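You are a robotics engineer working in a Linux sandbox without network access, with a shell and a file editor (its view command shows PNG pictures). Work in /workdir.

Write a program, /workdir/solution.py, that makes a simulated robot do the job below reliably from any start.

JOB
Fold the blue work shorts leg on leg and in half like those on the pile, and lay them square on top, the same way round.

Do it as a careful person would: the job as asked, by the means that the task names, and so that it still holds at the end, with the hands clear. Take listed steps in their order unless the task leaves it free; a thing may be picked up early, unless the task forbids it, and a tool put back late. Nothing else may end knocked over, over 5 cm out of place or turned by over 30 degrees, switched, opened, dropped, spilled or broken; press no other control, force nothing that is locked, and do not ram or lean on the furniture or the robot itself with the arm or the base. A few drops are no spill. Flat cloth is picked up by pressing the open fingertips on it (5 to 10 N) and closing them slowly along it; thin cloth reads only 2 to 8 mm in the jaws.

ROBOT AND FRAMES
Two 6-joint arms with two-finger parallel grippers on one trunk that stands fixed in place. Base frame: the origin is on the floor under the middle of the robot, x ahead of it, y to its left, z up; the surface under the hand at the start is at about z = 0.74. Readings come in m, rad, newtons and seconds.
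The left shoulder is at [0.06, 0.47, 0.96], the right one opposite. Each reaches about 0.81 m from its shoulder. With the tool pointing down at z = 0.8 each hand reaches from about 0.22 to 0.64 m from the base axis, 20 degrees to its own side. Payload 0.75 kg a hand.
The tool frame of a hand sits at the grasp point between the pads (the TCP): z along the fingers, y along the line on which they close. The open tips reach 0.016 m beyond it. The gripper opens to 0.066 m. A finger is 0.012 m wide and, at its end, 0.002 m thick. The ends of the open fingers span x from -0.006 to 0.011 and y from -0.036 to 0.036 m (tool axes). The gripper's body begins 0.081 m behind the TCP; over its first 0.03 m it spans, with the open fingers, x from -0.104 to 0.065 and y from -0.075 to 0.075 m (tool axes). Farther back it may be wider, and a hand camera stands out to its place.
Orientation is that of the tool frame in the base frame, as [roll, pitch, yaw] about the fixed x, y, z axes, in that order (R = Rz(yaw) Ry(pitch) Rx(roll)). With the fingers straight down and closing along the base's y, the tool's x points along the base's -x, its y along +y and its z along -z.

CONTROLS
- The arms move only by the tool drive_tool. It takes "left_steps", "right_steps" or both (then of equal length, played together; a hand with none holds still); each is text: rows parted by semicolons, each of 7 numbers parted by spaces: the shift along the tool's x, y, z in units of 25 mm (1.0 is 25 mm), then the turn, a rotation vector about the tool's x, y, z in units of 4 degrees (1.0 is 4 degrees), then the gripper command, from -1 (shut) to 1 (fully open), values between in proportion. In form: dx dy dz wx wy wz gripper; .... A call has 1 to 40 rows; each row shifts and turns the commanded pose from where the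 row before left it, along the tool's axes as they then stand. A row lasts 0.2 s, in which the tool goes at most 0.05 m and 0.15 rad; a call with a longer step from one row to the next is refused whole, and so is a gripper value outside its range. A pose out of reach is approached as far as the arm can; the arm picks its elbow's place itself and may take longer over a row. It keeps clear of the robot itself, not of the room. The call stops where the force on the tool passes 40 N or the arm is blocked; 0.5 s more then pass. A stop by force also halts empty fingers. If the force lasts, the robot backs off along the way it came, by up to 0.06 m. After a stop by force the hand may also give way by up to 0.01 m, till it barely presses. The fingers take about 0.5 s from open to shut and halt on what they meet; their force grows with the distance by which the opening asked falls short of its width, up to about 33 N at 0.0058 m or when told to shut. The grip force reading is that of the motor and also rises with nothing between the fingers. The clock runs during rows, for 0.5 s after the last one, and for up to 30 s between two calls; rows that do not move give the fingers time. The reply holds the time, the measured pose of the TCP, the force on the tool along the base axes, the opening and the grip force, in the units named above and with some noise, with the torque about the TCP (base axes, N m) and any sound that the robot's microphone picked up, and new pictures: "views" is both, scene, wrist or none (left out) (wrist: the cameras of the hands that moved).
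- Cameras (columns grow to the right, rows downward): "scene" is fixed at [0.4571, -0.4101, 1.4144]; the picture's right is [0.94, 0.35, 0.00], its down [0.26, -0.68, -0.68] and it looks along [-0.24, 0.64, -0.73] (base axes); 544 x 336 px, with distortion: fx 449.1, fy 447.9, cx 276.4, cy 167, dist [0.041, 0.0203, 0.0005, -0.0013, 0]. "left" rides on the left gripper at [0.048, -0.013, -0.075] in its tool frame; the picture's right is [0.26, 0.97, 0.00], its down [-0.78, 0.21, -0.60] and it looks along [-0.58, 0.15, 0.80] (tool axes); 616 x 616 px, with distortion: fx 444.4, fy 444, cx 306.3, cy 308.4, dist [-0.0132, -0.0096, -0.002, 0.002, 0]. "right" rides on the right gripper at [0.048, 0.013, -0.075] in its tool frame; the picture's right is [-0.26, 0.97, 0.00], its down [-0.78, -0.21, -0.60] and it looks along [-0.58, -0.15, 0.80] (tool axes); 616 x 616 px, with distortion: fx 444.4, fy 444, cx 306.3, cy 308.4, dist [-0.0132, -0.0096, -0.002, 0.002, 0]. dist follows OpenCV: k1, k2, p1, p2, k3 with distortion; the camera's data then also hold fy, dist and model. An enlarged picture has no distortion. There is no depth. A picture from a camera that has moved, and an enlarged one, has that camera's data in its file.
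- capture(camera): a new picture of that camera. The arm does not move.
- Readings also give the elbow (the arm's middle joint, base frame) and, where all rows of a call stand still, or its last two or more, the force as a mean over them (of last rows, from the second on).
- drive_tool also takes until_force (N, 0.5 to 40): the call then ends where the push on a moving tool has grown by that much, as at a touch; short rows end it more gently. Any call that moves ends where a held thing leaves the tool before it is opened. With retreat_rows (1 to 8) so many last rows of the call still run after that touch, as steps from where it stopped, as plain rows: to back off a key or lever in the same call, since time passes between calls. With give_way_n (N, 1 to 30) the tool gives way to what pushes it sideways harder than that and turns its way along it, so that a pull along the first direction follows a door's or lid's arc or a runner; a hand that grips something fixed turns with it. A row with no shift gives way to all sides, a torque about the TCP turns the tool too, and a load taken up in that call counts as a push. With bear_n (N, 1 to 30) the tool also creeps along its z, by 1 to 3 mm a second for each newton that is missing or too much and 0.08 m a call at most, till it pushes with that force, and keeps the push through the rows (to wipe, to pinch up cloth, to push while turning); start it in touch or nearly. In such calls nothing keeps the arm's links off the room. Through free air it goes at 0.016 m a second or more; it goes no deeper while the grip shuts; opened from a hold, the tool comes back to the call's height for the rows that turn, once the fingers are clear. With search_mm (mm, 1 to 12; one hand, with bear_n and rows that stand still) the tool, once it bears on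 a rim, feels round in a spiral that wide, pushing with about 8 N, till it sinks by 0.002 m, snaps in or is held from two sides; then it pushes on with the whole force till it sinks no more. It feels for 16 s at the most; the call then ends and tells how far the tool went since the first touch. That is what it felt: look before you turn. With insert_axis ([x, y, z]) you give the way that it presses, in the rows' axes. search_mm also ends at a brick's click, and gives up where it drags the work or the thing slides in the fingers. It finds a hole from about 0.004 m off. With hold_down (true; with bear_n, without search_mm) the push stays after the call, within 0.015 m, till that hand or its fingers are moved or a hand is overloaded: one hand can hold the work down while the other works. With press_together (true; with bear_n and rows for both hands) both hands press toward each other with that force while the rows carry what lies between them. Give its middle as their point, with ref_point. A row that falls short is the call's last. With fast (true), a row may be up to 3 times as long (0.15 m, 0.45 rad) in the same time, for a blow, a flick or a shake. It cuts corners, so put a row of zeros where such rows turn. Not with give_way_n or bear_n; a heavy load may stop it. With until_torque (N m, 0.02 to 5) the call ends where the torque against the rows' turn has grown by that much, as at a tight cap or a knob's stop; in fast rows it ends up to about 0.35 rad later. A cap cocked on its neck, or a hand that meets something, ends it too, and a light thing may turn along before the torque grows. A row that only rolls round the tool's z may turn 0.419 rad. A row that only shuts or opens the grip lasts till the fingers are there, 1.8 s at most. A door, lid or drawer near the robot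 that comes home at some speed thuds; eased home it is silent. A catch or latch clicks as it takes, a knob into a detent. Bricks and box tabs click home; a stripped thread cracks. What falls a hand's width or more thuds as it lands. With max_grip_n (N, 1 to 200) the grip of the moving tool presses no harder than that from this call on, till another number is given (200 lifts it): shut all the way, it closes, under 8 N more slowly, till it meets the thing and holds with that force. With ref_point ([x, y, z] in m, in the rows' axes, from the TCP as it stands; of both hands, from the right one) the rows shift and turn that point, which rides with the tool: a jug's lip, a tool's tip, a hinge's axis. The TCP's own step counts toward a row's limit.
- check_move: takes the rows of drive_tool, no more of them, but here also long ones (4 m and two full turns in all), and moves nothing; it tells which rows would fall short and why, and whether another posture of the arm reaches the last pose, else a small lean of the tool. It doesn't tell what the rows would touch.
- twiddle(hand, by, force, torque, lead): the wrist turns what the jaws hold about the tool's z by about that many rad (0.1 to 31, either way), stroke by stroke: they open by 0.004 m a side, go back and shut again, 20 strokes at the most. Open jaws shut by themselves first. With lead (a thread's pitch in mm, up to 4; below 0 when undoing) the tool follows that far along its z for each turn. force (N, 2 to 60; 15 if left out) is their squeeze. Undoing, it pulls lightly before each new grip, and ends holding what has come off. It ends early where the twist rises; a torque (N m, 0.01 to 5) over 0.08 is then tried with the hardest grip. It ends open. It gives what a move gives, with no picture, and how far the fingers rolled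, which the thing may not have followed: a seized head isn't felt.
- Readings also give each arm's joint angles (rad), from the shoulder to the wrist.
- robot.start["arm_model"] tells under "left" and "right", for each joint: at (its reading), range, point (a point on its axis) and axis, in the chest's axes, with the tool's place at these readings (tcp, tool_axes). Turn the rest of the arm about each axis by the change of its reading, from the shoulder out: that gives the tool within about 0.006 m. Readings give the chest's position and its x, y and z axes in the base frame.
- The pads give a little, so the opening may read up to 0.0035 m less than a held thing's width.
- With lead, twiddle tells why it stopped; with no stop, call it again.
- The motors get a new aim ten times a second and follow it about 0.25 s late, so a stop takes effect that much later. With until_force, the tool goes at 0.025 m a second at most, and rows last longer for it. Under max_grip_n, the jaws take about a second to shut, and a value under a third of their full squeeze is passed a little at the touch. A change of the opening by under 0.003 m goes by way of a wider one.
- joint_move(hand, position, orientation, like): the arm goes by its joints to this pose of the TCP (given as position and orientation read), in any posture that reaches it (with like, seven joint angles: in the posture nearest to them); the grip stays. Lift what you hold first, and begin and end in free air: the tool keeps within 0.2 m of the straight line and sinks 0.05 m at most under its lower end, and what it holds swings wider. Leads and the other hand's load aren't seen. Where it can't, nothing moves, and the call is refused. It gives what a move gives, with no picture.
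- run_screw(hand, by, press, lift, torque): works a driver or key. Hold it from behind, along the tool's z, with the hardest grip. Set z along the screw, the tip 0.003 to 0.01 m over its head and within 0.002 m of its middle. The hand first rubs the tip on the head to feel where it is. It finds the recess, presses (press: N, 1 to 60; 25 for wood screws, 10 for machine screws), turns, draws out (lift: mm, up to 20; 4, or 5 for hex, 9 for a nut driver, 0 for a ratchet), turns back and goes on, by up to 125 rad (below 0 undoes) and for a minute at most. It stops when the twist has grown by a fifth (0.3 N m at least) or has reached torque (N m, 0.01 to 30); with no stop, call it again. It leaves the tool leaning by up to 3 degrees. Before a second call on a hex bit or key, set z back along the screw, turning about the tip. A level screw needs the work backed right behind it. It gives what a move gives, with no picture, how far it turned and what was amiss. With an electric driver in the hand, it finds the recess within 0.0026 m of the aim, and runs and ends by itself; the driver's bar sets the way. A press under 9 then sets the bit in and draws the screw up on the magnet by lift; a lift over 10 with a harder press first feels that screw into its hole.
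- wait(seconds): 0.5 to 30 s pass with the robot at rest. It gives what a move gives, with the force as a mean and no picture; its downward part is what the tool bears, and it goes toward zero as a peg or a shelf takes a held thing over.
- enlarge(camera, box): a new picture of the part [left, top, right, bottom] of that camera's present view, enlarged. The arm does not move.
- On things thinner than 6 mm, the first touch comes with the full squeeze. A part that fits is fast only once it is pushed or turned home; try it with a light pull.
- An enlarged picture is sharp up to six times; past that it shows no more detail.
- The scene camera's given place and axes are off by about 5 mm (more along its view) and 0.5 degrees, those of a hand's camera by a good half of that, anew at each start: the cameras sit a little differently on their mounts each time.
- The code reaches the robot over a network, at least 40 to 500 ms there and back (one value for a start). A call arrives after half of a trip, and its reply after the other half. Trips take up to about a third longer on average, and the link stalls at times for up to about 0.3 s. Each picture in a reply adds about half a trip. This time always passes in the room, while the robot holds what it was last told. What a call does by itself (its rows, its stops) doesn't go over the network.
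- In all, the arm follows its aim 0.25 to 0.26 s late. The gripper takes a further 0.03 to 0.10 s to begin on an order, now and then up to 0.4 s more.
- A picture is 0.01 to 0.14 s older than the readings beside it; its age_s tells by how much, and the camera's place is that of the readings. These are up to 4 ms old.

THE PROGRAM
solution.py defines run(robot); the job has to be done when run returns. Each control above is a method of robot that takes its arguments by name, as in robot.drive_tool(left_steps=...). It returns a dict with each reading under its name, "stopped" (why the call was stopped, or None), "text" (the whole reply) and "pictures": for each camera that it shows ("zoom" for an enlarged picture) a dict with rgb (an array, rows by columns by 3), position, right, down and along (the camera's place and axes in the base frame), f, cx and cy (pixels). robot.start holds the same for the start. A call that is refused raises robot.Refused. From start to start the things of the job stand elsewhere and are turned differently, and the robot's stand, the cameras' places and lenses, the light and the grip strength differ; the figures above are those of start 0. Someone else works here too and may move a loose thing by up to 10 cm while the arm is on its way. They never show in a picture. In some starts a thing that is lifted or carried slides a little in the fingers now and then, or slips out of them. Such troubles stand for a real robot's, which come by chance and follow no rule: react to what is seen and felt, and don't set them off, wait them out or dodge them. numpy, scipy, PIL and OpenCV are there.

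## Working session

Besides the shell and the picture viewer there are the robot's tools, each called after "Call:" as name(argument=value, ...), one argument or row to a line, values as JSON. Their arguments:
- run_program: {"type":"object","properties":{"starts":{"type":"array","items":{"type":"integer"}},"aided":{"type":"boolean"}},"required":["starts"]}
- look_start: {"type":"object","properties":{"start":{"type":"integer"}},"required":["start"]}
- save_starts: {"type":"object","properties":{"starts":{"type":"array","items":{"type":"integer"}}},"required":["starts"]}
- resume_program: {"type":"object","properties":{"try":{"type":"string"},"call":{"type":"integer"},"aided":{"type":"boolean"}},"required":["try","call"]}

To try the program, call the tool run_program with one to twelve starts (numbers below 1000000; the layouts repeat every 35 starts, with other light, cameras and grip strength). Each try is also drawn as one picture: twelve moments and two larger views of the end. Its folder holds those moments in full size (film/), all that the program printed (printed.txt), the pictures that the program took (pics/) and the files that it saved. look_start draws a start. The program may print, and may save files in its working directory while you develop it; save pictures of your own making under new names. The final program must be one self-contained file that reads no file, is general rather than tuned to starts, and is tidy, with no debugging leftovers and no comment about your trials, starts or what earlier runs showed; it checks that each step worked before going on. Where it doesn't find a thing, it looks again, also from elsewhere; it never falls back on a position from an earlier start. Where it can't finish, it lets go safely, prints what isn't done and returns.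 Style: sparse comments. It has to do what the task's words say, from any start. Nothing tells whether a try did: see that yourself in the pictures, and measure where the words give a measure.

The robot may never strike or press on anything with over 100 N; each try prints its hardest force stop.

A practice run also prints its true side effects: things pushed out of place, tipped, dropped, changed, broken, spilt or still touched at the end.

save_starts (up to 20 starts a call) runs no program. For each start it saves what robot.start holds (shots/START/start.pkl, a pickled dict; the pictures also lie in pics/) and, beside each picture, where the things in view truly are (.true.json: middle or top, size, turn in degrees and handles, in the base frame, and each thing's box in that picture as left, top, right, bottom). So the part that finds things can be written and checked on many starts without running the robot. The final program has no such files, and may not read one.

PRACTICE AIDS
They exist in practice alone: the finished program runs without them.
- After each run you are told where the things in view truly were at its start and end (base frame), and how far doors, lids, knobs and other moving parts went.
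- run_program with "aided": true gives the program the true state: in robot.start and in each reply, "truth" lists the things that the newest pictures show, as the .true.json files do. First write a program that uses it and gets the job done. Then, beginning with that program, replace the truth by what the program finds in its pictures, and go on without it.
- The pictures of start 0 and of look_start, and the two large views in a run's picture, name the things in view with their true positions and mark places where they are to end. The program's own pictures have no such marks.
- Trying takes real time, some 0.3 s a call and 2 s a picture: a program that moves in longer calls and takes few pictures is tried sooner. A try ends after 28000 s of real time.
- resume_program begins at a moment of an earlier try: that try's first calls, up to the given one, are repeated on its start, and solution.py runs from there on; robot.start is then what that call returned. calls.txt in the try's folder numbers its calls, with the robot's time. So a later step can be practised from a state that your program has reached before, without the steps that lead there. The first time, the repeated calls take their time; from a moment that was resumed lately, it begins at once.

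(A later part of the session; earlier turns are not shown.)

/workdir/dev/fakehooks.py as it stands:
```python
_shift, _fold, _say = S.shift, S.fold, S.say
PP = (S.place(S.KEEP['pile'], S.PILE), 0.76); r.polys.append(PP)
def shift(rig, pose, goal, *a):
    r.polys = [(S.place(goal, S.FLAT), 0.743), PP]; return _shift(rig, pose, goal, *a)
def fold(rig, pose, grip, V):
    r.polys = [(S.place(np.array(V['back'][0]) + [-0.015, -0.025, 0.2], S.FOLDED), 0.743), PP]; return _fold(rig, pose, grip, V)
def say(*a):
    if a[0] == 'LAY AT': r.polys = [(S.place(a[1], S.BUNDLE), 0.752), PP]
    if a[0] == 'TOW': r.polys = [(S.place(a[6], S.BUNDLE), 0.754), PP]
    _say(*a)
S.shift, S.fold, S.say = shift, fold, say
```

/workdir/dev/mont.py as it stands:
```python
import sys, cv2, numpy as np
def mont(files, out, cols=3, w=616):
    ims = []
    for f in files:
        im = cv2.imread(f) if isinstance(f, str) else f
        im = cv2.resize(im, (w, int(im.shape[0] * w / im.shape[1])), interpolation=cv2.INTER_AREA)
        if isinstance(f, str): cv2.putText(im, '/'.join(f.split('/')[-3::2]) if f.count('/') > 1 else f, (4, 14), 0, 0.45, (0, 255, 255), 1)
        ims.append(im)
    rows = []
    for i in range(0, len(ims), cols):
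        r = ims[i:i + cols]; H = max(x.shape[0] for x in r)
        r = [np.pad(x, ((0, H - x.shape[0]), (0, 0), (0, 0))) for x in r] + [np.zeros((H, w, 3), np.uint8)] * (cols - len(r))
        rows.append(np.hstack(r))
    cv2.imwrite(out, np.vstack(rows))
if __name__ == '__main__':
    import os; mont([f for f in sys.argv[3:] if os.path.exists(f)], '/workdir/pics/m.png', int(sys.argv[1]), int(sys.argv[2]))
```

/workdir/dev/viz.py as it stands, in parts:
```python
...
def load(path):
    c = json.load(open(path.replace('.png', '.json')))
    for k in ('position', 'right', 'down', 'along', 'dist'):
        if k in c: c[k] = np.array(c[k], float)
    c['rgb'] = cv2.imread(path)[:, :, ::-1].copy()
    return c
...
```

View /workdir/pics/m.png

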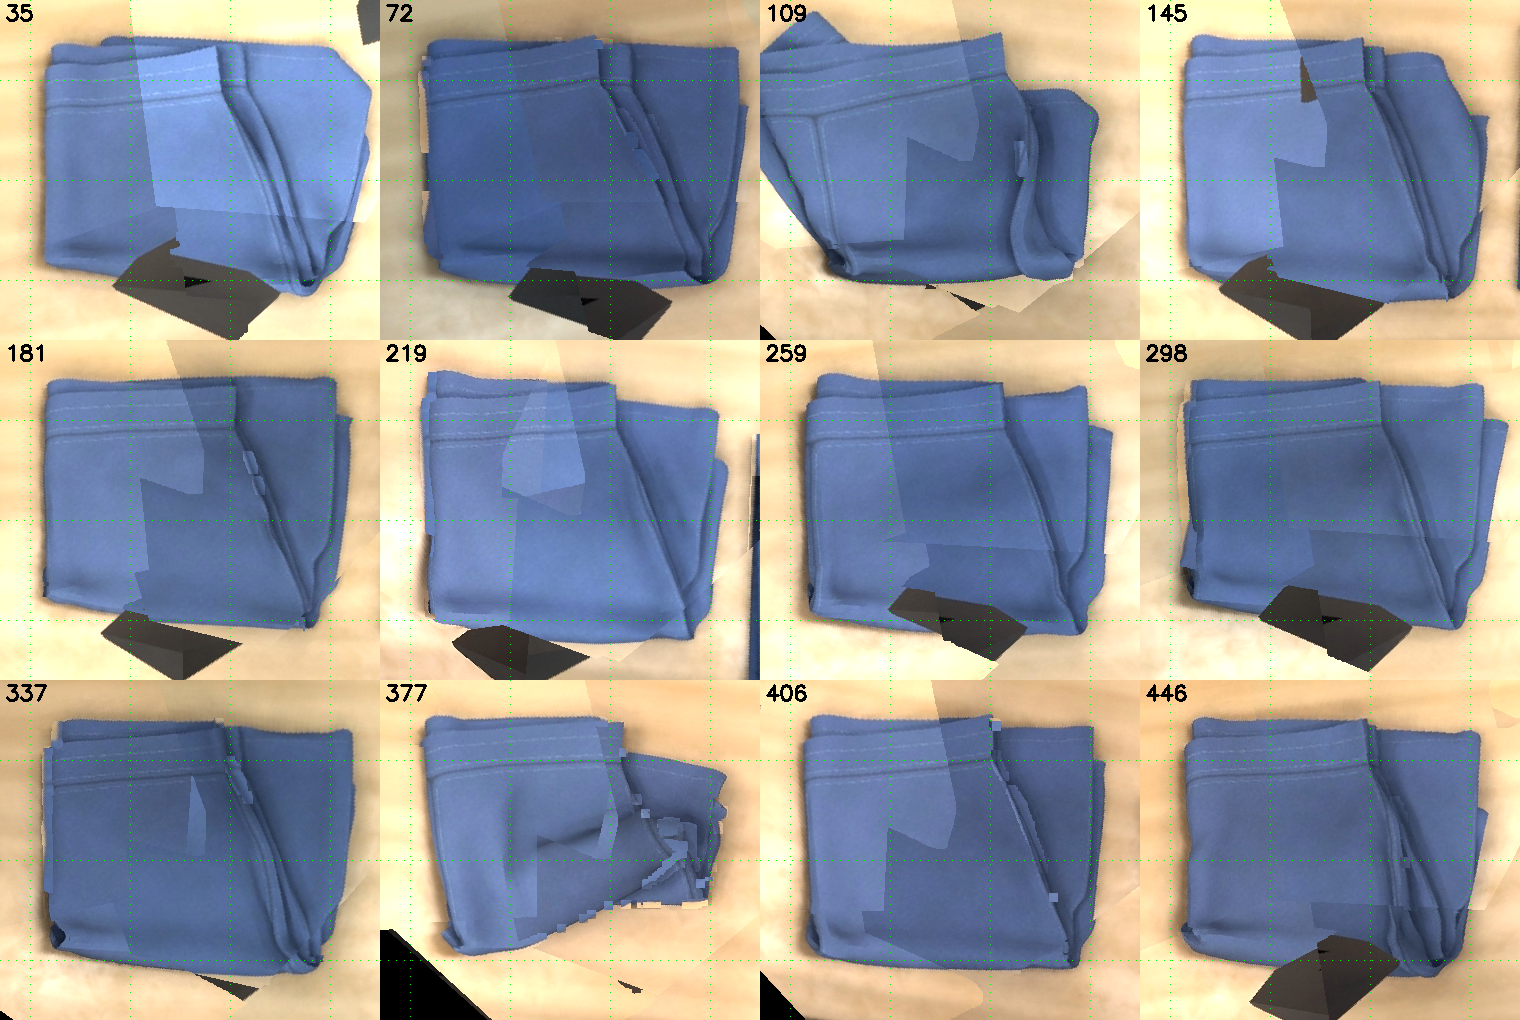

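```bash
cd /workdir; grep -vE 'so far' runs/017_start377/log.txt | awk '/LAY AT/{f=1} /BUNDLE/{f=0} f' | cut -c1-170; for s in 181 219 446; do echo == $s; grep -vE 'so far' runs/017_start$s/log.txt | tail -16 | head -11| cut -c1-170; done; for s in 35 72 145 259 298 337; do echo "=== $s"; grep -vE '^#|so far' runs/017_start$s/log.txt | cut -c1-150 | awk '/LAY AT/{f=1} f' | grep -E 'LAY|lifted|^U|SEEN|closed|!!'; done
```

```text
LAY AT [ 0.262 -0.069 -0.051] [-0.01  0.43] target [ 0.28  -0.498  0.019]
#31 [94.5] halve l p=[0.435 0.114 0.787] e=[ 0. -1.  9.] tilt=18 F=[1.1, -2.0, 2.5] w=0.0659
#31 [94.5] halve r p=[ 0.514 -0.053  0.786] e=[-2.  1.  7.] tilt=22 F=[3.2, 2.0, 1.6] w=0.0658
#32 [96.6] pinch l p=[0.436 0.113 0.745] e=[ 7. -7. 21.] tilt=20 F=[2.1, -0.9, 18.6] w=0.0659
#32 [96.6] pinch r p=[ 0.517 -0.052  0.744] e=[ 7.  8. 25.] tilt=24 F=[6.6, 2.3, 20.0] w=0.0659
   pressed {'left': ([1.0, -2.0, 2.0], 18.6), 'right': ([1.0, 2.0, 0.0], 20.0)}
#33 [104.9] pinch l p=[0.437 0.113 0.746] e=[ 7. -6. 19.] tilt=20 F=[-0.9, -0.9, 10.6] w=0.0084
#33 [104.9] pinch r p=[ 0.516 -0.051  0.744] e=[ 4.  7. 19.] tilt=24 F=[3.1, 2.2, 14.1] w=0.0086
   closed {'left': ([1.0, -1.0, 3.0], 10.6, 0.0084), 'right': ([-0.0, 3.0, -0.0], 14.1, 0.0086)}
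#34 [106.9] pinch l p=[0.427 0.118 0.796] e=[ -8.   4. -12.] tilt=17 F=[2.7, -5.0, -4.7] w=0.0069
#34 [106.9] pinch r p=[ 0.504 -0.051  0.785] e=[-12.   3. -24.] tilt=23 F=[-3.2, 4.0, -3.3] w=0.0089
   lifted {'left': 0.0069, 'right': 0.0089}
#35 [113.5] halve l p=[ 0.505 -0.123  0.989] e=[-15.  -5.  -1.] tilt=60 F=[-5.7, -2.9, -1.0] w=0.0068
#35 [113.5] halve r p=[ 0.507 -0.316  0.981] e=[-3. 16. -9.] tilt=24 F=[8.1, 10.4, 1.2] w=0.0083
   !! stopped in row 10 (right hand): the held thing left the tool; the commanded pose is now the measured one
#36 [117.2] halve l p=[ 0.42  -0.11   0.889] e=[139.  -3. 125.] tilt=34 F=[5.2, -8.7, -0.4] w=0.0072
#36 [117.2] halve r p=[ 0.408 -0.33   0.885] e=[139. -10. 121.] tilt=22 F=[-5.3, -0.6, -0.9] w=0.0
#37 [120.3] halve l p=[ 0.289 -0.111  0.782] e=[ 8. -5. 18.] tilt=19 F=[2.3, -2.4, 1.3] w=0.0072
#37 [120.3] halve r p=[ 0.279 -0.318  0.769] e=[10.  2.  5.] tilt=21 F=[1.5, -0.1, 2.8] w=0.0
#38 [121.7] release l p=[ 0.286 -0.111  0.781] e=[ 6. -5. 17.] tilt=19 F=[-0.4, 1.5, 2.0] w=0.0299
#38 [121.7] release r p=[ 0.278 -0.319  0.768] e=[8. 2. 4.] tilt=21 F=[2.6, -0.2, 1.3] w=0.0299
#39 [123.4] release l p=[ 0.282 -0.103  0.818] e=[  2.   3. -16.] tilt=16 F=[-0.9, 1.7, -4.0] w=0.0299
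#39 [123.4] release r p=[ 0.268 -0.322  0.827] e=[-1. -2. -7.] tilt=20 F=[-0.7, -1.0, -4.6] w=0.0299
#40 [125.7] outlook l p=[ 0.281 -0.013  1.052] e=[-3.  1. -8.] tilt=11 F=[-1.7, 1.2, -4.6] w=0.0659
#40 [125.7] outlook r p=[ 0.285 -0.394  1.06 ] e=[ 1. -0. -0.] tilt=11 F=[-4.2, -1.8, -4.2] w=0.0658
#41 [128.9] outlook l p=[ 0.365 -0.04   1.052] e=[ 1.  3. 12.] tilt=30 F=[-1.4, 1.2, 0.2] w=0.0659
#41 [128.9] outlook r p=[ 0.365 -0.325  1.041] e=[ 1. -1.  1.] tilt=20 F=[-6.8, -2.6, -2.8] w=0.0658
== 181
SEEN [ 0.301 -0.059 -0.18 ] 0.52 uv [ 0.143 -0.259] 0.0036
TOW [ 0.394 -0.35 ] [ 0.374 -0.468] bow 0.044 expect [ 0.31  -0.179 -0.286] final -0.001340802582068576
#49 [145.0] stack r p=[ 0.366 -0.467  0.817] e=[-8.  1. -5.] tilt=2 F=[-2.0, 2.3, -3.3] w=0.0036
#49 [145.0] stack l p=[ 0.276 -0.061  1.075] e=[-3.  2.  0.] tilt=23 F=[-3.2, 9.8, -4.7] w=0.066
SEEN [ 0.351 -0.126 -0.593] 0.2 uv [ 0.203 -0.274] 0.0036
TOW [ 0.377 -0.474] [ 0.431 -0.542] bow 0.018 expect [ 0.304 -0.274 -0.059] final 0.005116389542859104
#50 [148.3] stack r p=[ 0.426 -0.538  0.82 ] e=[-5.  3. -2.] tilt=1 F=[-2.6, 2.0, 0.1] w=0.0036
#50 [148.3] stack l p=[ 0.273 -0.073  1.065] e=[ -1.  -4. -19.] tilt=27 F=[5.3, -9.7, 3.8] w=0.066
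GRIP right [ 0.404 -0.53   0.77 ] 0.515 skew 0 tilt 0 force 10
#51 [149.7] stack r p=[ 0.405 -0.532  0.793] e=[-1. -2.  3.] tilt=4 F=[3.1, -0.1, 1.9] w=0.0036
   !! stopped in row 9 (right hand): the force on the tool passed its limit at 40 N (the readings are from after the stop); the commanded pose is now the me
== 219
SEEN [ 0.257 -0.064 -0.056] 0.5 uv [ 0.095 -0.257] 0.0037
TOW [ 0.332 -0.341] [ 0.282 -0.443] bow 0.049 expect [ 0.234 -0.176 -0.18 ] final -0.004767442003970848
#55 [174.9] stack r p=[ 0.279 -0.441  0.82 ] e=[-3.  2. -2.] tilt=1 F=[6.7, 3.5, -2.4] w=0.0037
#55 [174.9] stack l p=[ 0.241 -0.066  1.059] e=[  3.  -3. -14.] tilt=20 F=[4.0, -10.5, 5.2] w=0.0657
SEEN [ 0.274 -0.141 -0.421] 0.28 uv [ 0.127 -0.271] 0.0037
TOW [ 0.281 -0.45 ] [ 0.347 -0.521] bow 0.021 expect [ 0.243 -0.263 -0.043] final -0.12717311700547407
#56 [179.3] stack r p=[ 0.34  -0.519  0.822] e=[-7.  3.  0.] tilt=2 F=[-6.4, 1.4, 0.0] w=0.0037
#56 [179.3] stack l p=[ 0.245 -0.084  1.078] e=[ 0.  2. -2.] tilt=26 F=[-1.4, 5.3, -3.0] w=0.0657
GRIP right [ 0.315 -0.509  0.77 ] 0.3 skew 0 tilt 0 force 10
#57 [181.7] stack r p=[ 0.319 -0.508  0.795] e=[1. 1. 5.] tilt=5 F=[2.1, 0.1, 2.6] w=0.0037
   !! stopped in row 5 (right hand): the force on the tool passed its limit at 45 N (the readings are from after the stop); the commanded pose is now the me
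== 446
SEEN [ 0.365 -0.272 -0.39 ] 0.58 uv [ 0.137 -0.235] 0.0068
TOW [ 0.4   -0.551] [ 0.376 -0.645] bow 0.013 expect [ 0.354 -0.373 -0.449] final -0.0013089901631092582
#51 [151.6] stack r p=[ 0.372 -0.638  0.82 ] e=[-3.  7. -2.] tilt=1 F=[-4.5, 5.0, 0.0] w=0.0068
#51 [151.6] stack l p=[ 0.26  -0.1    1.078] e=[  0.   2. -16.] tilt=34 F=[4.2, -11.6, 4.5] w=0.066
SEEN [ 0.35  -0.361 -0.388] 0.36 uv [ 0.125 -0.248] 0.0068
TOW [ 0.375 -0.65 ] [ 0.362 -0.745] bow 0.026 expect [ 0.333 -0.469 -0.364] final 0.022413187061820827
#52 [155.2] stack r p=[ 0.362 -0.739  0.815] e=[-0.  7. -7.] tilt=2 F=[2.8, -0.5, -0.5] w=0.0068
#52 [155.2] stack l p=[ 0.246 -0.126  1.103] e=[-1.  8.  4.] tilt=38 F=[-3.5, 8.9, -3.6] w=0.066
GRIP right [ 0.361 -0.746  0.77 ] 0.562 skew 0 tilt 0 force 10
#53 [156.6] stack r p=[ 0.362 -0.744  0.789] e=[-1.  3. -1.] tilt=4 F=[1.5, -1.6, 3.4] w=0.0067
   !! stopped in row 13 (right hand): the force on the tool passed its limit at 40 N (the readings are from after the stop); the commanded pose is now the m
=== 35
LAY AT [ 0.41   0.128 -0.201] [-0.116  0.446] target [ 0.397 -0.333 -0.283]
   closed {'left': ([3.0, 2.0, 3.0], 10.1, 0.007), 'right': ([-2.0, 6.0, 1.0], 12.6, 0.005)}
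   lifted {'left': 0.0069, 'right': 0.0045}
U 0.12499999999999999
   !! stopped in row 5 (right hand): the held thing left the tool; the commanded pose is now the measured one
   closed {'right': ([2.0, 2.0, 3.0], 12.1, 0.0075)}
   lifted {'right': 0.0069}
SEEN [ 0.361 -0.076 -0.003] 0.52 uv [ 0.127 -0.253] 0.0068
SEEN [ 0.353 -0.174  0.016] 0.44 uv [ 0.133 -0.261] 0.0069
SEEN [ 0.346 -0.293  0.118] 0.32 uv [ 0.123 -0.265] 0.0069
=== 72
LAY AT [ 0.41   0.128 -0.2  ] [-0.106  0.499] target [ 0.374 -0.381 -0.28 ]
   closed {'left': ([-0.0, -1.0, 2.0], 11.9, 0.0086), 'right': ([1.0, 3.0, 1.0], 10.5, 0.0081)}
   lifted {'left': 0.0076, 'right': 0.0078}
U 0.12499999999999999
   closed {'right': ([4.0, -0.0, 3.0], 15.1, 0.0068)}
   lifted {'right': 0.0065}
SEEN [ 0.413 -0.085 -0.305] 0.46 uv [ 0.13  -0.247] 0.0065
SEEN [ 0.423 -0.185 -0.446] 0.44 uv [ 0.135 -0.254] 0.0064
SEEN [ 0.408 -0.29  -0.442] 0.3 uv [ 0.112 -0.255] 0.0064
=== 145
LAY AT [ 0.289  0.054 -0.073] [0.   0.34] target [ 0.28  -0.286 -0.026]
   closed {'left': ([-0.0, -2.0, 2.0], 13.9, 0.0082), 'right': ([1.0, 6.0, 1.0], 11.2, 0.0074)}
   lifted {'left': 0.0079, 'right': 0.0071}
U 0.105
   closed {'right': ([2.0, 1.0, 4.0], 15.0, 0.0081)}
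   lifted {'right': 0.0055}
SEEN [ 0.284 -0.088 -0.086] 0.48 uv [ 0.118 -0.247] 0.0054
SEEN [ 0.292 -0.176 -0.216] 0.3 uv [ 0.117 -0.256] 0.0056
=== 259
LAY AT [ 0.41   0.106 -0.164] [-0.082  0.533] target [ 0.38  -0.432 -0.208]
   !! stopped in row 7 (right hand): the held thing left the tool; the commanded pose is now the measured one
   closed {'left': ([4.0, -3.0, 5.0], 12.2, 0.0085), 'right': ([0.0, 4.0, 2.0], 10.0, 0.0087)}
   lifted {'left': 0.008, 'right': 0.0081}
U 0.11499999999999999
   closed {'right': ([0.0, 2.0, 3.0], 10.2, 0.0062)}
   lifted {'right': 0.004}
SEEN [ 0.396 -0.134 -0.249] 0.42 uv [ 0.134 -0.24 ] 0.0039
SEEN [ 0.395 -0.234 -0.41 ] 0.48 uv [ 0.133 -0.246] 0.0039
SEEN [ 0.354 -0.345 -0.14 ] 0.5 uv [ 0.115 -0.248] 0.0039
=== 298
LAY AT [ 0.41   0.122 -0.178] [-0.101  0.546] target [ 0.381 -0.433 -0.235]
   closed {'left': ([1.0, -1.0, 3.0], 10.3, 0.0066), 'right': ([-2.0, 5.0, 0.0], 15.8, 0.0047)}
   lifted {'left': 0.0065, 'right': 0.0046}
U 0.12499999999999999
   closed {'right': ([-1.0, 4.0, 2.0], 15.0, 0.0084)}
   lifted {'right': 0.0067}
SEEN [ 0.396 -0.13  -0.229] 0.44 uv [ 0.129 -0.245] 0.0063
SEEN [ 0.399 -0.233 -0.313] 0.44 uv [ 0.133 -0.252] 0.0064
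SEEN [ 0.399 -0.338 -0.283] 0.24 uv [ 0.116 -0.255] 0.0064
=== 337
LAY AT [ 0.344  0.032 -0.121] [-0.02   0.438] target [ 0.311 -0.404 -0.121]
   closed {'left': ([-1.0, -3.0, 2.0], 13.7, 0.0084), 'right': ([-2.0, 3.0, 1.0], 13.2, 0.0079)}
   lifted {'left': 0.0081, 'right': 0.0078}
U 0.11499999999999999
   closed {'right': ([-1.0, 3.0, 2.0], 12.9, 0.0088)}
   lifted {'right': 0.0069}
SEEN [ 0.337 -0.104 -0.226] 0.4 uv [ 0.134 -0.238] 0.0072
SEEN [ 0.336 -0.207 -0.421] 0.4 uv [ 0.128 -0.245] 0.0072
SEEN [ 0.283 -0.316 -0.078] 0.32 uv [ 0.113 -0.25 ] 0.0072
```

```bash
cd /workdir; cat dev/raw.py dev/tow.py dev/mos.py; ls runs/017_start377 runs/017_start377/film; cat runs/017_start377/calls.txt | cut -c1-120 | tail -30
```

```text
"""python3 dev/raw.py RUN START SEL names cols width"""
import sys; sys.path.insert(0, '/workdir/dev')
from mos import *
run, starts, sel, names = sys.argv[1:5]; ims = []
for s in starts.split(','):
    C, K = pics(f'/workdir/runs/{run}_start{s}'); print(s, [(i, n, t) for i, (n, t, _) in enumerate(K['pics'])])
    for n, tag, r in eval("K['pics']" + sel):
        for nm in names.split(','):
            if nm in r['pictures']:
                im = r['pictures'][nm]['rgb'][:, :, ::-1].copy(); cv2.putText(im, f'{s} #{n} {tag} {nm}', (5, 20), 0, 0.7, (0, 255, 255), 2); ims.append(im)
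mont(ims, '/workdir/pics/m.png', int(sys.argv[5]), int(sys.argv[6]))
import sys; sys.path.insert(0,'/workdir/dev')
from mos import *
S=module('/workdir/solution.py'); run=sys.argv[1]; ims=[]; sel=eval(sys.argv[2]); res=float(os.environ.get('RES',0.0013))
for s in sys.argv[3:]:
    C,K=pics(f'/workdir/runs/{run}_start{s}'); P=K['pics']; E=K['errors']; T=K['target']
    c=S.place(T,(0.12,-0.08)); box=(c[0]-0.22,c[0]+0.24,c[1]-0.3,c[1]+0.32)
    for k in sel:
        rs=[P[i][2] for i in (k if isinstance(k,tuple) else (k,))]
        im=mosaic(S,rs,E,box,res=res,z=0.778 if isinstance(k,tuple) else 0.765,names=('right',) if isinstance(k,tuple) else ('left',))
        px=lambda q:np.round(np.c_[(box[3]-q[:,1])/res,(box[1]-q[:,0])/res]).astype('i4')
        cv2.polylines(im,[px(S.place(T,S.PILE-K['on']))],True,(0,0,255),1)
        r=rs[0]; p=np.array(r['right_position']); 
        if not isinstance(k,tuple): cv2.circle(im,tuple(map(int,px(p[None,:2])[0])),5,(0,255,255),1)
        cv2.putText(im,s,(30,20),0,0.7,(0,255,255),2); ims.append(im[:350,:475])
mont(ims,'/workdir/pics/m.png',len(sel),475)
"""python3 dev/mos.py RUN [last N picture calls] [starts...]: calibrated top-down mosaics -> pics/m.png"""
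import sys, glob, pickle, importlib.util, numpy as np, cv2, os
sys.path.insert(0, '/workdir/dev')
from mont import mont
def module(d):
    cwd = os.getcwd(); os.makedirs('/tmp/fk', exist_ok=True); os.chdir('/tmp/fk')
    spec = importlib.util.spec_from_file_location('s', d); S = importlib.util.module_from_spec(spec); spec.loader.exec_module(S); os.chdir(cwd); return S
def pics(d):
    CALLS, KEEP = pickle.load(open(d + '/log.pkl', 'rb'))
    for n, tag, r in KEEP['pics']:
        for p in r['pictures'].values(): p['rgb'] = cv2.imdecode(p['rgb'], 1)
    return CALLS, KEEP
def mosaic(S, replies, errors, box=(0.12, 0.8, -0.3, 0.4), res=0.0015, z=0.746, names=('left', 'right'), grid=True):
    xs = np.arange(box[1], box[0], -res); ys = np.arange(box[3], box[2], -res); G = np.stack(np.meshgrid(xs, ys, indexing='ij'), -1)
    best = np.full(G.shape[:2], -9.0); out = np.zeros(G.shape[:2] + (3,), 'u1')
    for r in replies:
        for n in r['pictures']:
            if n not in names: continue
            v = S.View(n, r); rgb = r['pictures'][n]['rgb']; im = v.sample(errors, rgb, G, z); o, _ = v.camera(errors)
            score = -np.linalg.norm(G - o[:2], axis=-1) / (o[2] - z) - 5 * (cv2.dilate((im.max(-1) < 60).astype('u1'), np.ones((9, 9), 'u1')))
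            score[im.max(-1) == 0] = -9
            m = score > best; out[m] = im[m][:, ::-1]; best[m] = score[m]
    if grid:
        for x in np.arange(np.ceil(box[0] * 10) / 10, box[1], 0.1):
            r = int(round((box[1] - x) / res)); out[r:r + 1, ::6] = (0, 255, 0); cv2.putText(out, f'{x:.1f}', (0, r), 0, 0.4, (0, 255, 0))
        for y in np.arange(np.ceil(box[2] * 10) / 10, box[3], 0.1):
            r = int(round((box[3] - y) / res)); out[::6, r:r + 1] = (0, 255, 0); cv2.putText(out, f'{y:.1f}', (r, out.shape[0] - 3), 0, 0.4, (0, 255, 0))
    return out
if __name__ == '__main__':
    run, sel = sys.argv[1], sys.argv[2]; ims = []
    ds = [f'/workdir/runs/{run}_start{s}' for s in sys.argv[3:]] or sorted(glob.glob(f'/workdir/runs/{run}_start*'))
    S = module('/workdir/solution.py')
    box = eval(os.environ.get('BOX', '(0.12, 0.8, -0.3, 0.4)'))
    for d in ds:
        if not os.path.exists(d + '/log.pkl'): continue
        C, K = pics(d); rs = [r for _, _, r in eval("K['pics']" + sel)]
        im = mosaic(S, rs, K['errors'], box, z=float(os.environ.get('Z', 0.746)), res=float(os.environ.get('RES', 0.0015))); cv2.putText(im, d.split('start')[-1], (30, 20), 0, 0.7, (0, 255, 255), 2); ims.append(im)
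    mont(ims, '/workdir/pics/m.png', int(os.environ.get('COLS', 4)), ims[0].shape[1])
runs/017_start377:
calls.txt
film
film.png
log.pkl
log.txt
pics
printed.txt
solution.py

runs/017_start377/film:
00_0s.png
01_19s.png
02_32s.png
03_54s.png
04_64s.png
05_78s.png
06_97s.png
07_107s.png
08_129s.png
09_151s.png
10_158s.png
11_177s.png
30 90.3 s drive_tool
31 94.5 s drive_tool
32 96.6 s drive_tool
33 104.9 s drive_tool
34 106.9 s drive_tool
35 113.5 s drive_tool
36 117.2 s drive_tool
37 120.3 s drive_tool
38 121.7 s drive_tool
39 123.4 s drive_tool
40 125.7 s drive_tool
41 128.9 s drive_tool
42 132.0 s drive_tool
43 134.6 s drive_tool
44 139.1 s drive_tool
45 141.1 s drive_tool
46 144.2 s drive_tool
47 145.6 s drive_tool
48 147.0 s drive_tool
49 150.6 s drive_tool
50 155.0 s drive_tool
51 158.3 s drive_tool
52 162.3 s drive_tool
53 164.3 s drive_tool
54 166.2 s drive_tool
55 167.8 s drive_tool
56 170.5 s drive_tool
57 173.0 s drive_tool
58 175.0 s drive_tool
59 177.2 s drive_tool
```

```bash
cd /workdir; python3 dev/tow.py 017 '[-7,-6,-5,-4,(-3,-2,-1)]' 35 406 337 72
```

```text
(no output)
```

View /workdir/pics/m.png

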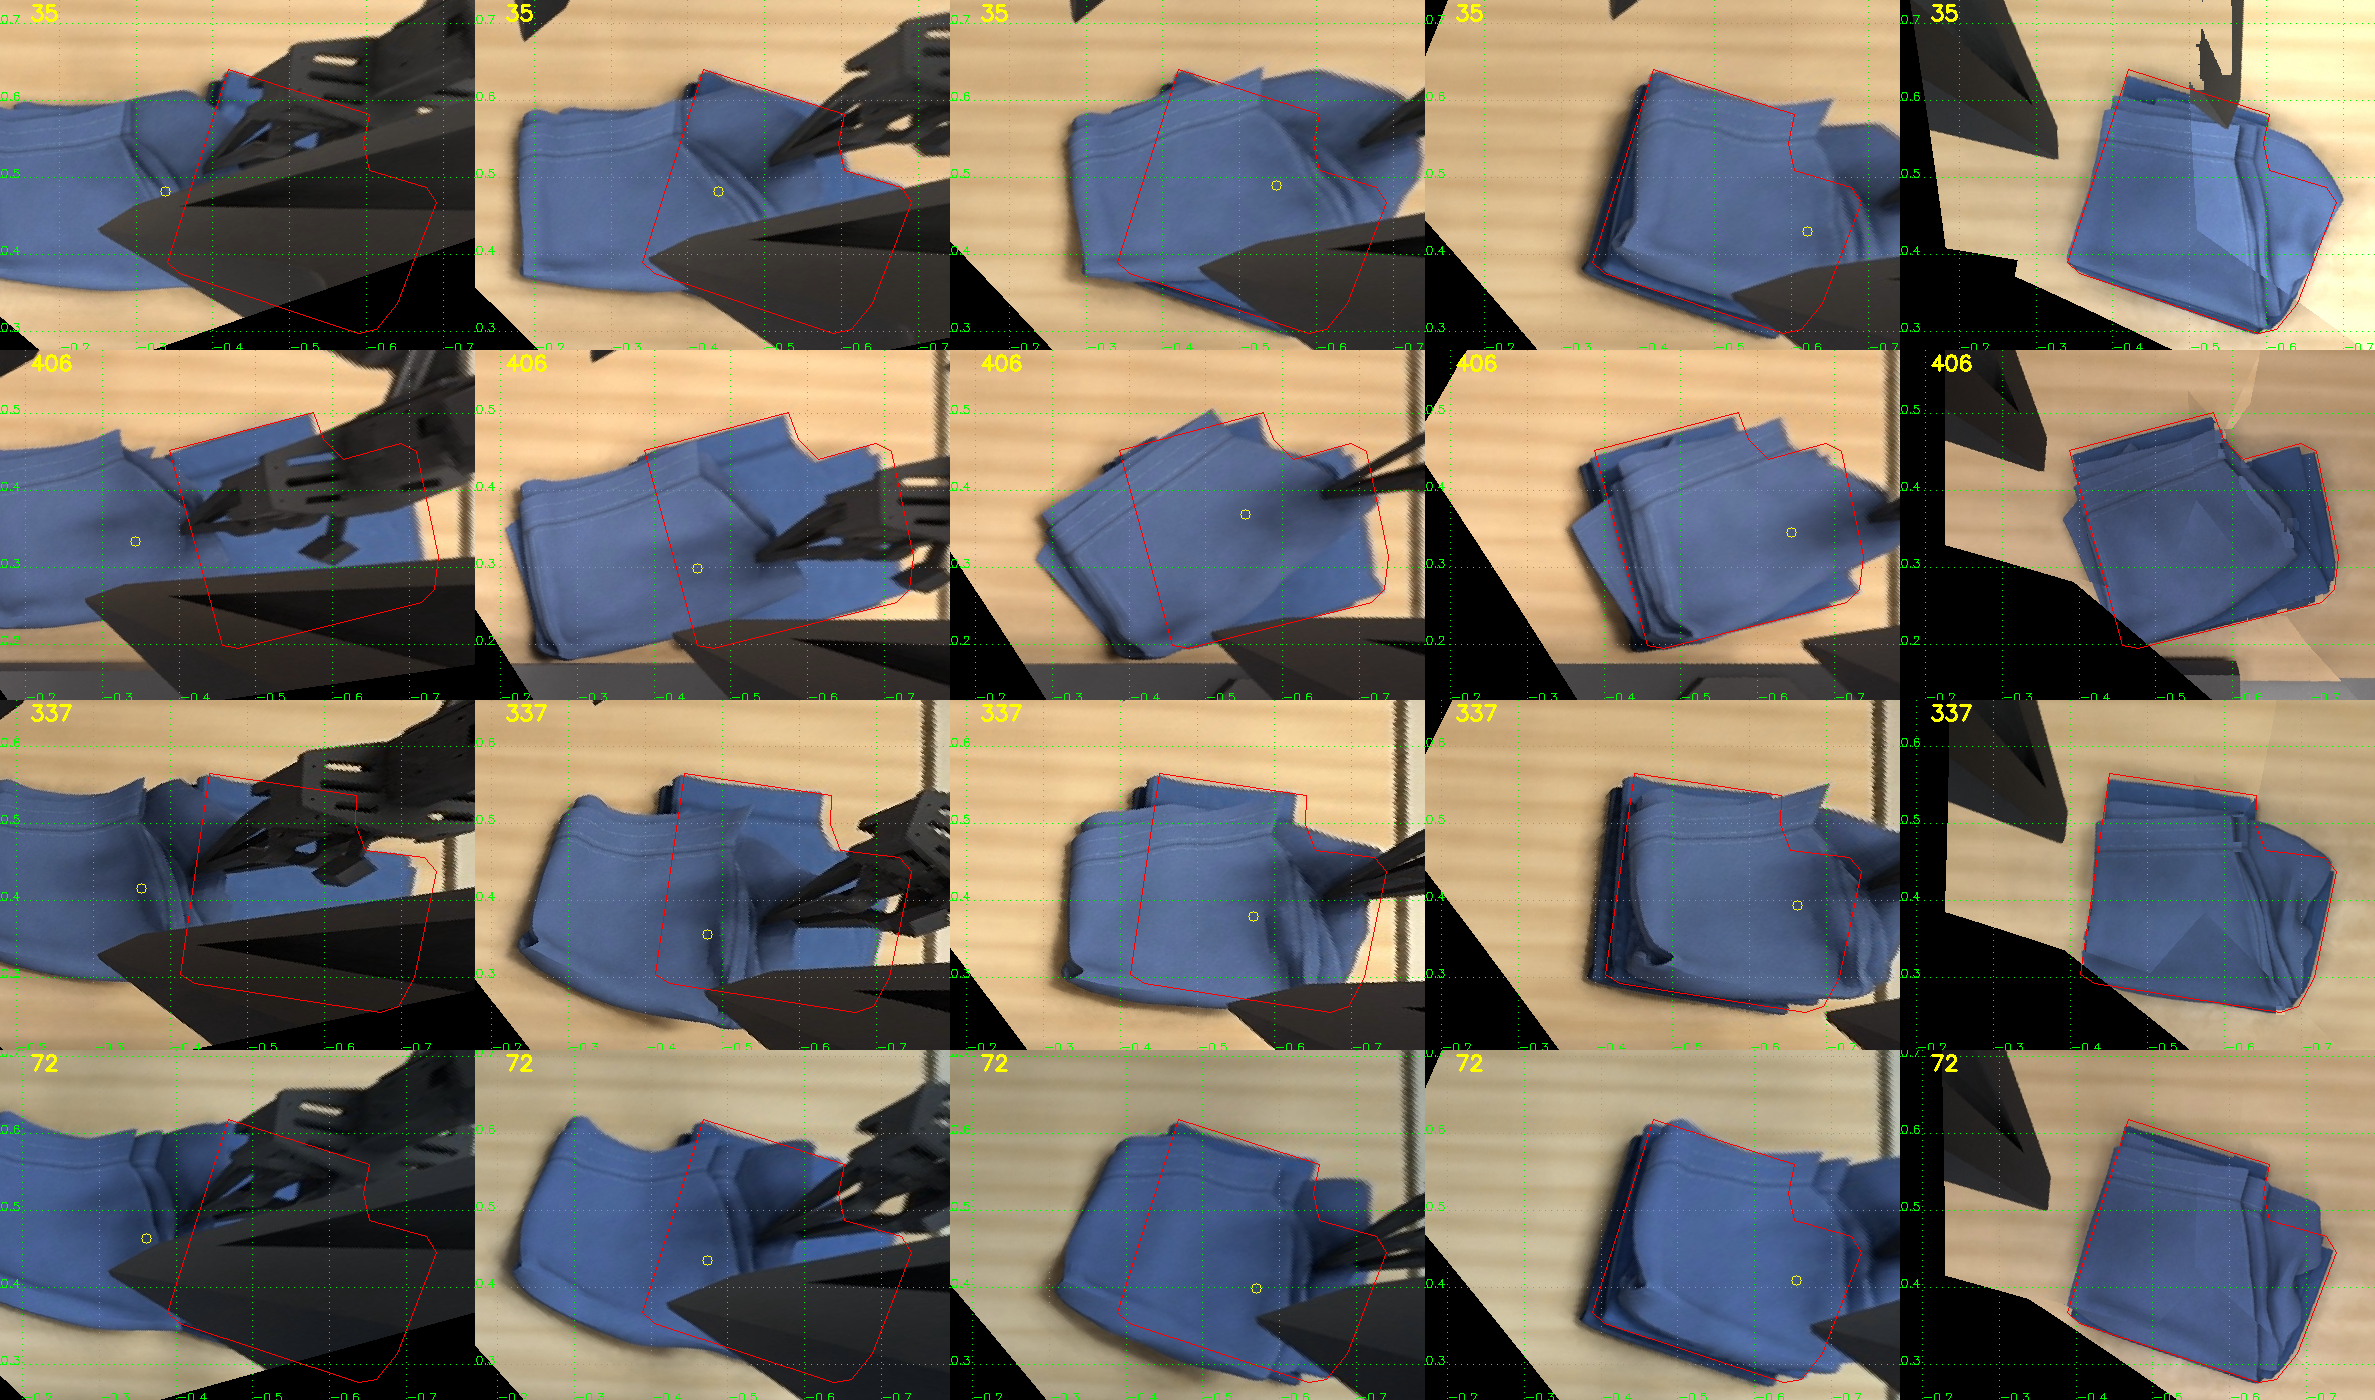

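```bash
cd /workdir; python3 - <<'E'
import pickle
for s in (35,72,337,406,298):
    C,K=pickle.load(open(f'runs/017_start{s}/log.pkl','rb'))
    print(s)
    for t in C[-1][1].get('truth') or []:
        if 'short' in t['name']: print('  ',{k:v for k,v in t.items() if k!='box'})
E
cat runs/017_start35/printed.txt | head; cat dev/fake2.py; cat dev/ids.py | cut -c1-300
```

```text
35
   {'name': 'blue work shorts', 'centre': [0.445, -0.514, 0.783], 'corners': [[0.489, -0.688, 0.782], [0.591, -0.41, 0.786], [0.385, -0.349, 0.799], [0.294, -0.592, 0.792]], 'top_z': 0.813}
   {'name': 'folded work shorts', 'centre': [0.453, -0.537, 0.764], 'size': [0.317, 0.278, 0.016], 'yaw': -107.0, 'tilt': 0, 'foot_top_z': [0.756, 0.772]}
   {'name': 'folded work shorts', 'centre': [0.444, -0.522, 0.748], 'size': [0.317, 0.278, 0.016], 'yaw': -109.0, 'tilt': 0, 'foot_top_z': [0.737, 0.758]}
72
   {'name': 'blue work shorts', 'centre': [0.43, -0.555, 0.783], 'corners': [[0.495, -0.721, 0.777], [0.593, -0.466, 0.787], [0.376, -0.399, 0.804], [0.277, -0.638, 0.792]], 'top_z': 0.818}
   {'name': 'folded work shorts', 'centre': [0.44, -0.582, 0.764], 'size': [0.317, 0.278, 0.016], 'yaw': -106.0, 'tilt': 0, 'foot_top_z': [0.756, 0.772]}
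   {'name': 'folded work shorts', 'centre': [0.43, -0.568, 0.748], 'size': [0.317, 0.278, 0.016], 'yaw': -108.0, 'tilt': 0, 'foot_top_z': [0.737, 0.758]}
337
   {'name': 'blue work shorts', 'centre': [0.391, -0.561, 0.783], 'corners': [[0.454, -0.732, 0.785], [0.524, -0.441, 0.783], [0.302, -0.421, 0.808], [0.273, -0.689, 0.781]], 'top_z': 0.822}
   {'name': 'folded work shorts', 'centre': [0.412, -0.585, 0.764], 'size': [0.317, 0.278, 0.016], 'yaw': -96.0, 'tilt': 0, 'foot_top_z': [0.756, 0.772]}
   {'name': 'folded work shorts', 'centre': [0.394, -0.577, 0.748], 'size': [0.317, 0.278, 0.016], 'yaw': -99.0, 'tilt': 0, 'foot_top_z': [0.737, 0.758]}
406
   {'name': 'blue work shorts', 'centre': [0.338, -0.523, 0.787], 'corners': [[0.318, -0.68, 0.801], [0.474, -0.577, 0.795], [0.423, -0.391, 0.79], [0.201, -0.452, 0.79]], 'top_z': 0.822}
   {'name': 'folded work shorts', 'centre': [0.364, -0.574, 0.764], 'size': [0.317, 0.278, 0.016], 'yaw': -73.0, 'tilt': 0, 'foot_top_z': [0.756, 0.772]}
   {'name': 'folded work shorts', 'centre': [0.343, -0.57, 0.748], 'size': [0.317, 0.278, 0.016], 'yaw': -76.0, 'tilt': 0, 'foot_top_z': [0.737, 0.758]}
298
   {'name': 'blue work shorts', 'centre': [0.463, -0.604, 0.783], 'corners': [[0.515, -0.778, 0.774], [0.612, -0.511, 0.777], [0.396, -0.45, 0.809], [0.315, -0.704, 0.777]], 'top_z': 0.815}
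   {'name': 'folded work shorts', 'centre': [0.459, -0.628, 0.764], 'size': [0.317, 0.278, 0.016], 'yaw': -103.0, 'tilt': 0, 'foot_top_z': [0.756, 0.772]}
   {'name': 'folded work shorts', 'centre': [0.446, -0.616, 0.748], 'size': [0.317, 0.278, 0.016], 'yaw': -106.0, 'tilt': 0, 'foot_top_z': [0.737, 0.758]}
real 2062 sim 166.7
"""kinematic dry run with rendered flat scene: python3 dev/fake2.py START"""
import sys, pickle, os, json, numpy as np, importlib.util, cv2, time
from scipy.spatial.transform import Rotation as Rot
os.makedirs('/tmp/fk', exist_ok=True); os.chdir('/tmp/fk')
spec = importlib.util.spec_from_file_location('s', '/workdir/solution.py'); S = importlib.util.module_from_spec(spec); spec.loader.exec_module(S)
class Rb:
    class Refused(Exception): pass
    def __init__(s, n):
        s.start = pickle.load(open(f'/workdir/shots/{n}/start.pkl', 'rb')); s.st = dict(s.start); s.st.pop('pictures')
        C = np.array([t for t in json.load(open(f'/workdir/shots/{n}/pics/000_right.true.json'))['things'] if 'corners' in t][0]['corners'])[:, :2]
        s.polys = [(S.place([*(C.max(0) + C.min(0)) / 2, 0], S.FLAT), 0.743)]; s.mount = {}; s.cam = s.start['pictures']
        for h in S.HANDS:
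            p, R = S.read_pose(s.start, h); c = s.cam[h]; s.mount[h] = (R.T @ (c['position'] - p), R.T @ np.array([c['right'], c['down'], c['along']]).T)
        s.start['pictures'] = {n: s.pic(n) for n in s.cam}
    def pic(s, n):
        c = dict(s.cam[n]); c['dist'] = np.zeros(5)
        if n in S.HANDS:
            p, R = S.read_pose(s.st, n); c['position'] = p + R @ s.mount[n][0]; c['right'], c['down'], c['along'] = (R @ s.mount[n][1]).T
        H, W = c['rgb'].shape[:2]; im = np.zeros((H, W, 3), 'u1'); im[:] = (220, 180, 130)
        for P, z in s.polys:
            P = np.vstack([a + (b - a) * np.linspace(0, 1, 20)[:, None] for a, b in zip(P, np.roll(P, -1, 0))])
            d = np.c_[P, np.full(len(P), z)] - c['position']; zz = np.maximum(d @ c['along'], 0.01)
            cv2.fillPoly(im, [np.round(8 * np.c_[c['cx'] + c['f'] * (d @ c['right']) / zz, c['cy'] + c['fy'] * (d @ c['down']) / zz]).astype('i4')], (70, 90, 140), shift=3)
        c['rgb'] = im; return c
    def drive_tool(s, **k):
        n = 0
        for h in S.HANDS:
            if h + '_steps' not in k: continue
            p = np.array(s.st[h + '_position']); R = Rot.from_euler('xyz', s.st[h + '_orientation']).as_matrix()
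            rows = np.array([[float(v) for v in r.split()] for r in k[h + '_steps'].split(';')]); n = len(rows); low = 9
            assert n <= 40
            for r in rows:
                assert np.linalg.norm(r[:3]) * 0.025 <= 0.0501 and np.radians(4 * np.linalg.norm(r[3:6])) <= 0.1501 and abs(r[6]) <= 1, r
                p = p + R @ r[:3] * 0.025; R = R @ Rot.from_rotvec(np.radians(4 * r[3:6])).as_matrix(); low = min(low, S.arm(h, p + 0.016 * R[:, 2], R)[2])
            if low < 0.0: S.say('ROW OUT', h, low)
            s.st[h + '_position'] = list(p); s.st[h + '_orientation'] = list(Rot.from_matrix(R).as_euler('xyz')); s.st[h + '_width'] = max(0.007, (r[6] + 1) * 0.033)
        s.st['time_s'] += 0.2 * n + 0.8; s.st['text'] = ''; r = dict(s.st)
        if k.get('views'): r['pictures'] = {n: s.pic(n) for n in s.cam if (n + '_steps' in k) or (n == 'scene' and k['views'] != 'wrist')}
        return r
if __name__ == '__main__':
    r = Rb(int(sys.argv[1])); S.FAKE = r
    PILES = {31: (0.493, -0.474, -5), 20: (0.353, -0.455, -2), 11: (0.35, -0.556, 3), 24: (0.441, -0.443, -17), 17: (0.427, -0.542, -7), 7: (0.431, -0.457, 2), 26: (0.384, -0.674, -22), 12: (0.448, -0.525, 2), 21: (0.364, -0.574, 17), 19: (0.426, -0.558, -6), 10: (0.419, -0.563, 12), 3: (0.447, -0.527, -13)}
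    p = PILES.get(int(sys.argv[1]), (0.41, -0.5, 0)); S.KEEP['pile'] = np.array([p[0], p[1], np.radians(p[2])])
    exec(open('/workdir/dev/fakehooks.py').read())
    t = time.time(); S.run(r); os.system("grep -E 'OUT|LOW' log.txt | head -6")
IDS = {0: (0.3251, 0.1411, 1.0334), 1: (0.3175, 0.1571, 1.0595), 2: (0.3259, 0.1397, 1.0613), 3: (0.3263, 0.1392, 1.0354), 4: (0.338, 0.1064, 1.0139), 5: (0.3582, 0.2161, 1.0422), 6: (0.3529, 0.2252, 1.047), 7: (0.3926, 0.2285, 1.0204), 8: (0.2739, 0.0959, 1.0734), 9: (0.3894, 0.2764, 1.0377), 10: (
def which(robot):
    p = np.array(robot.start['left_position'])
    return min(IDS, key=lambda i: np.linalg.norm(p - IDS[i]))
```

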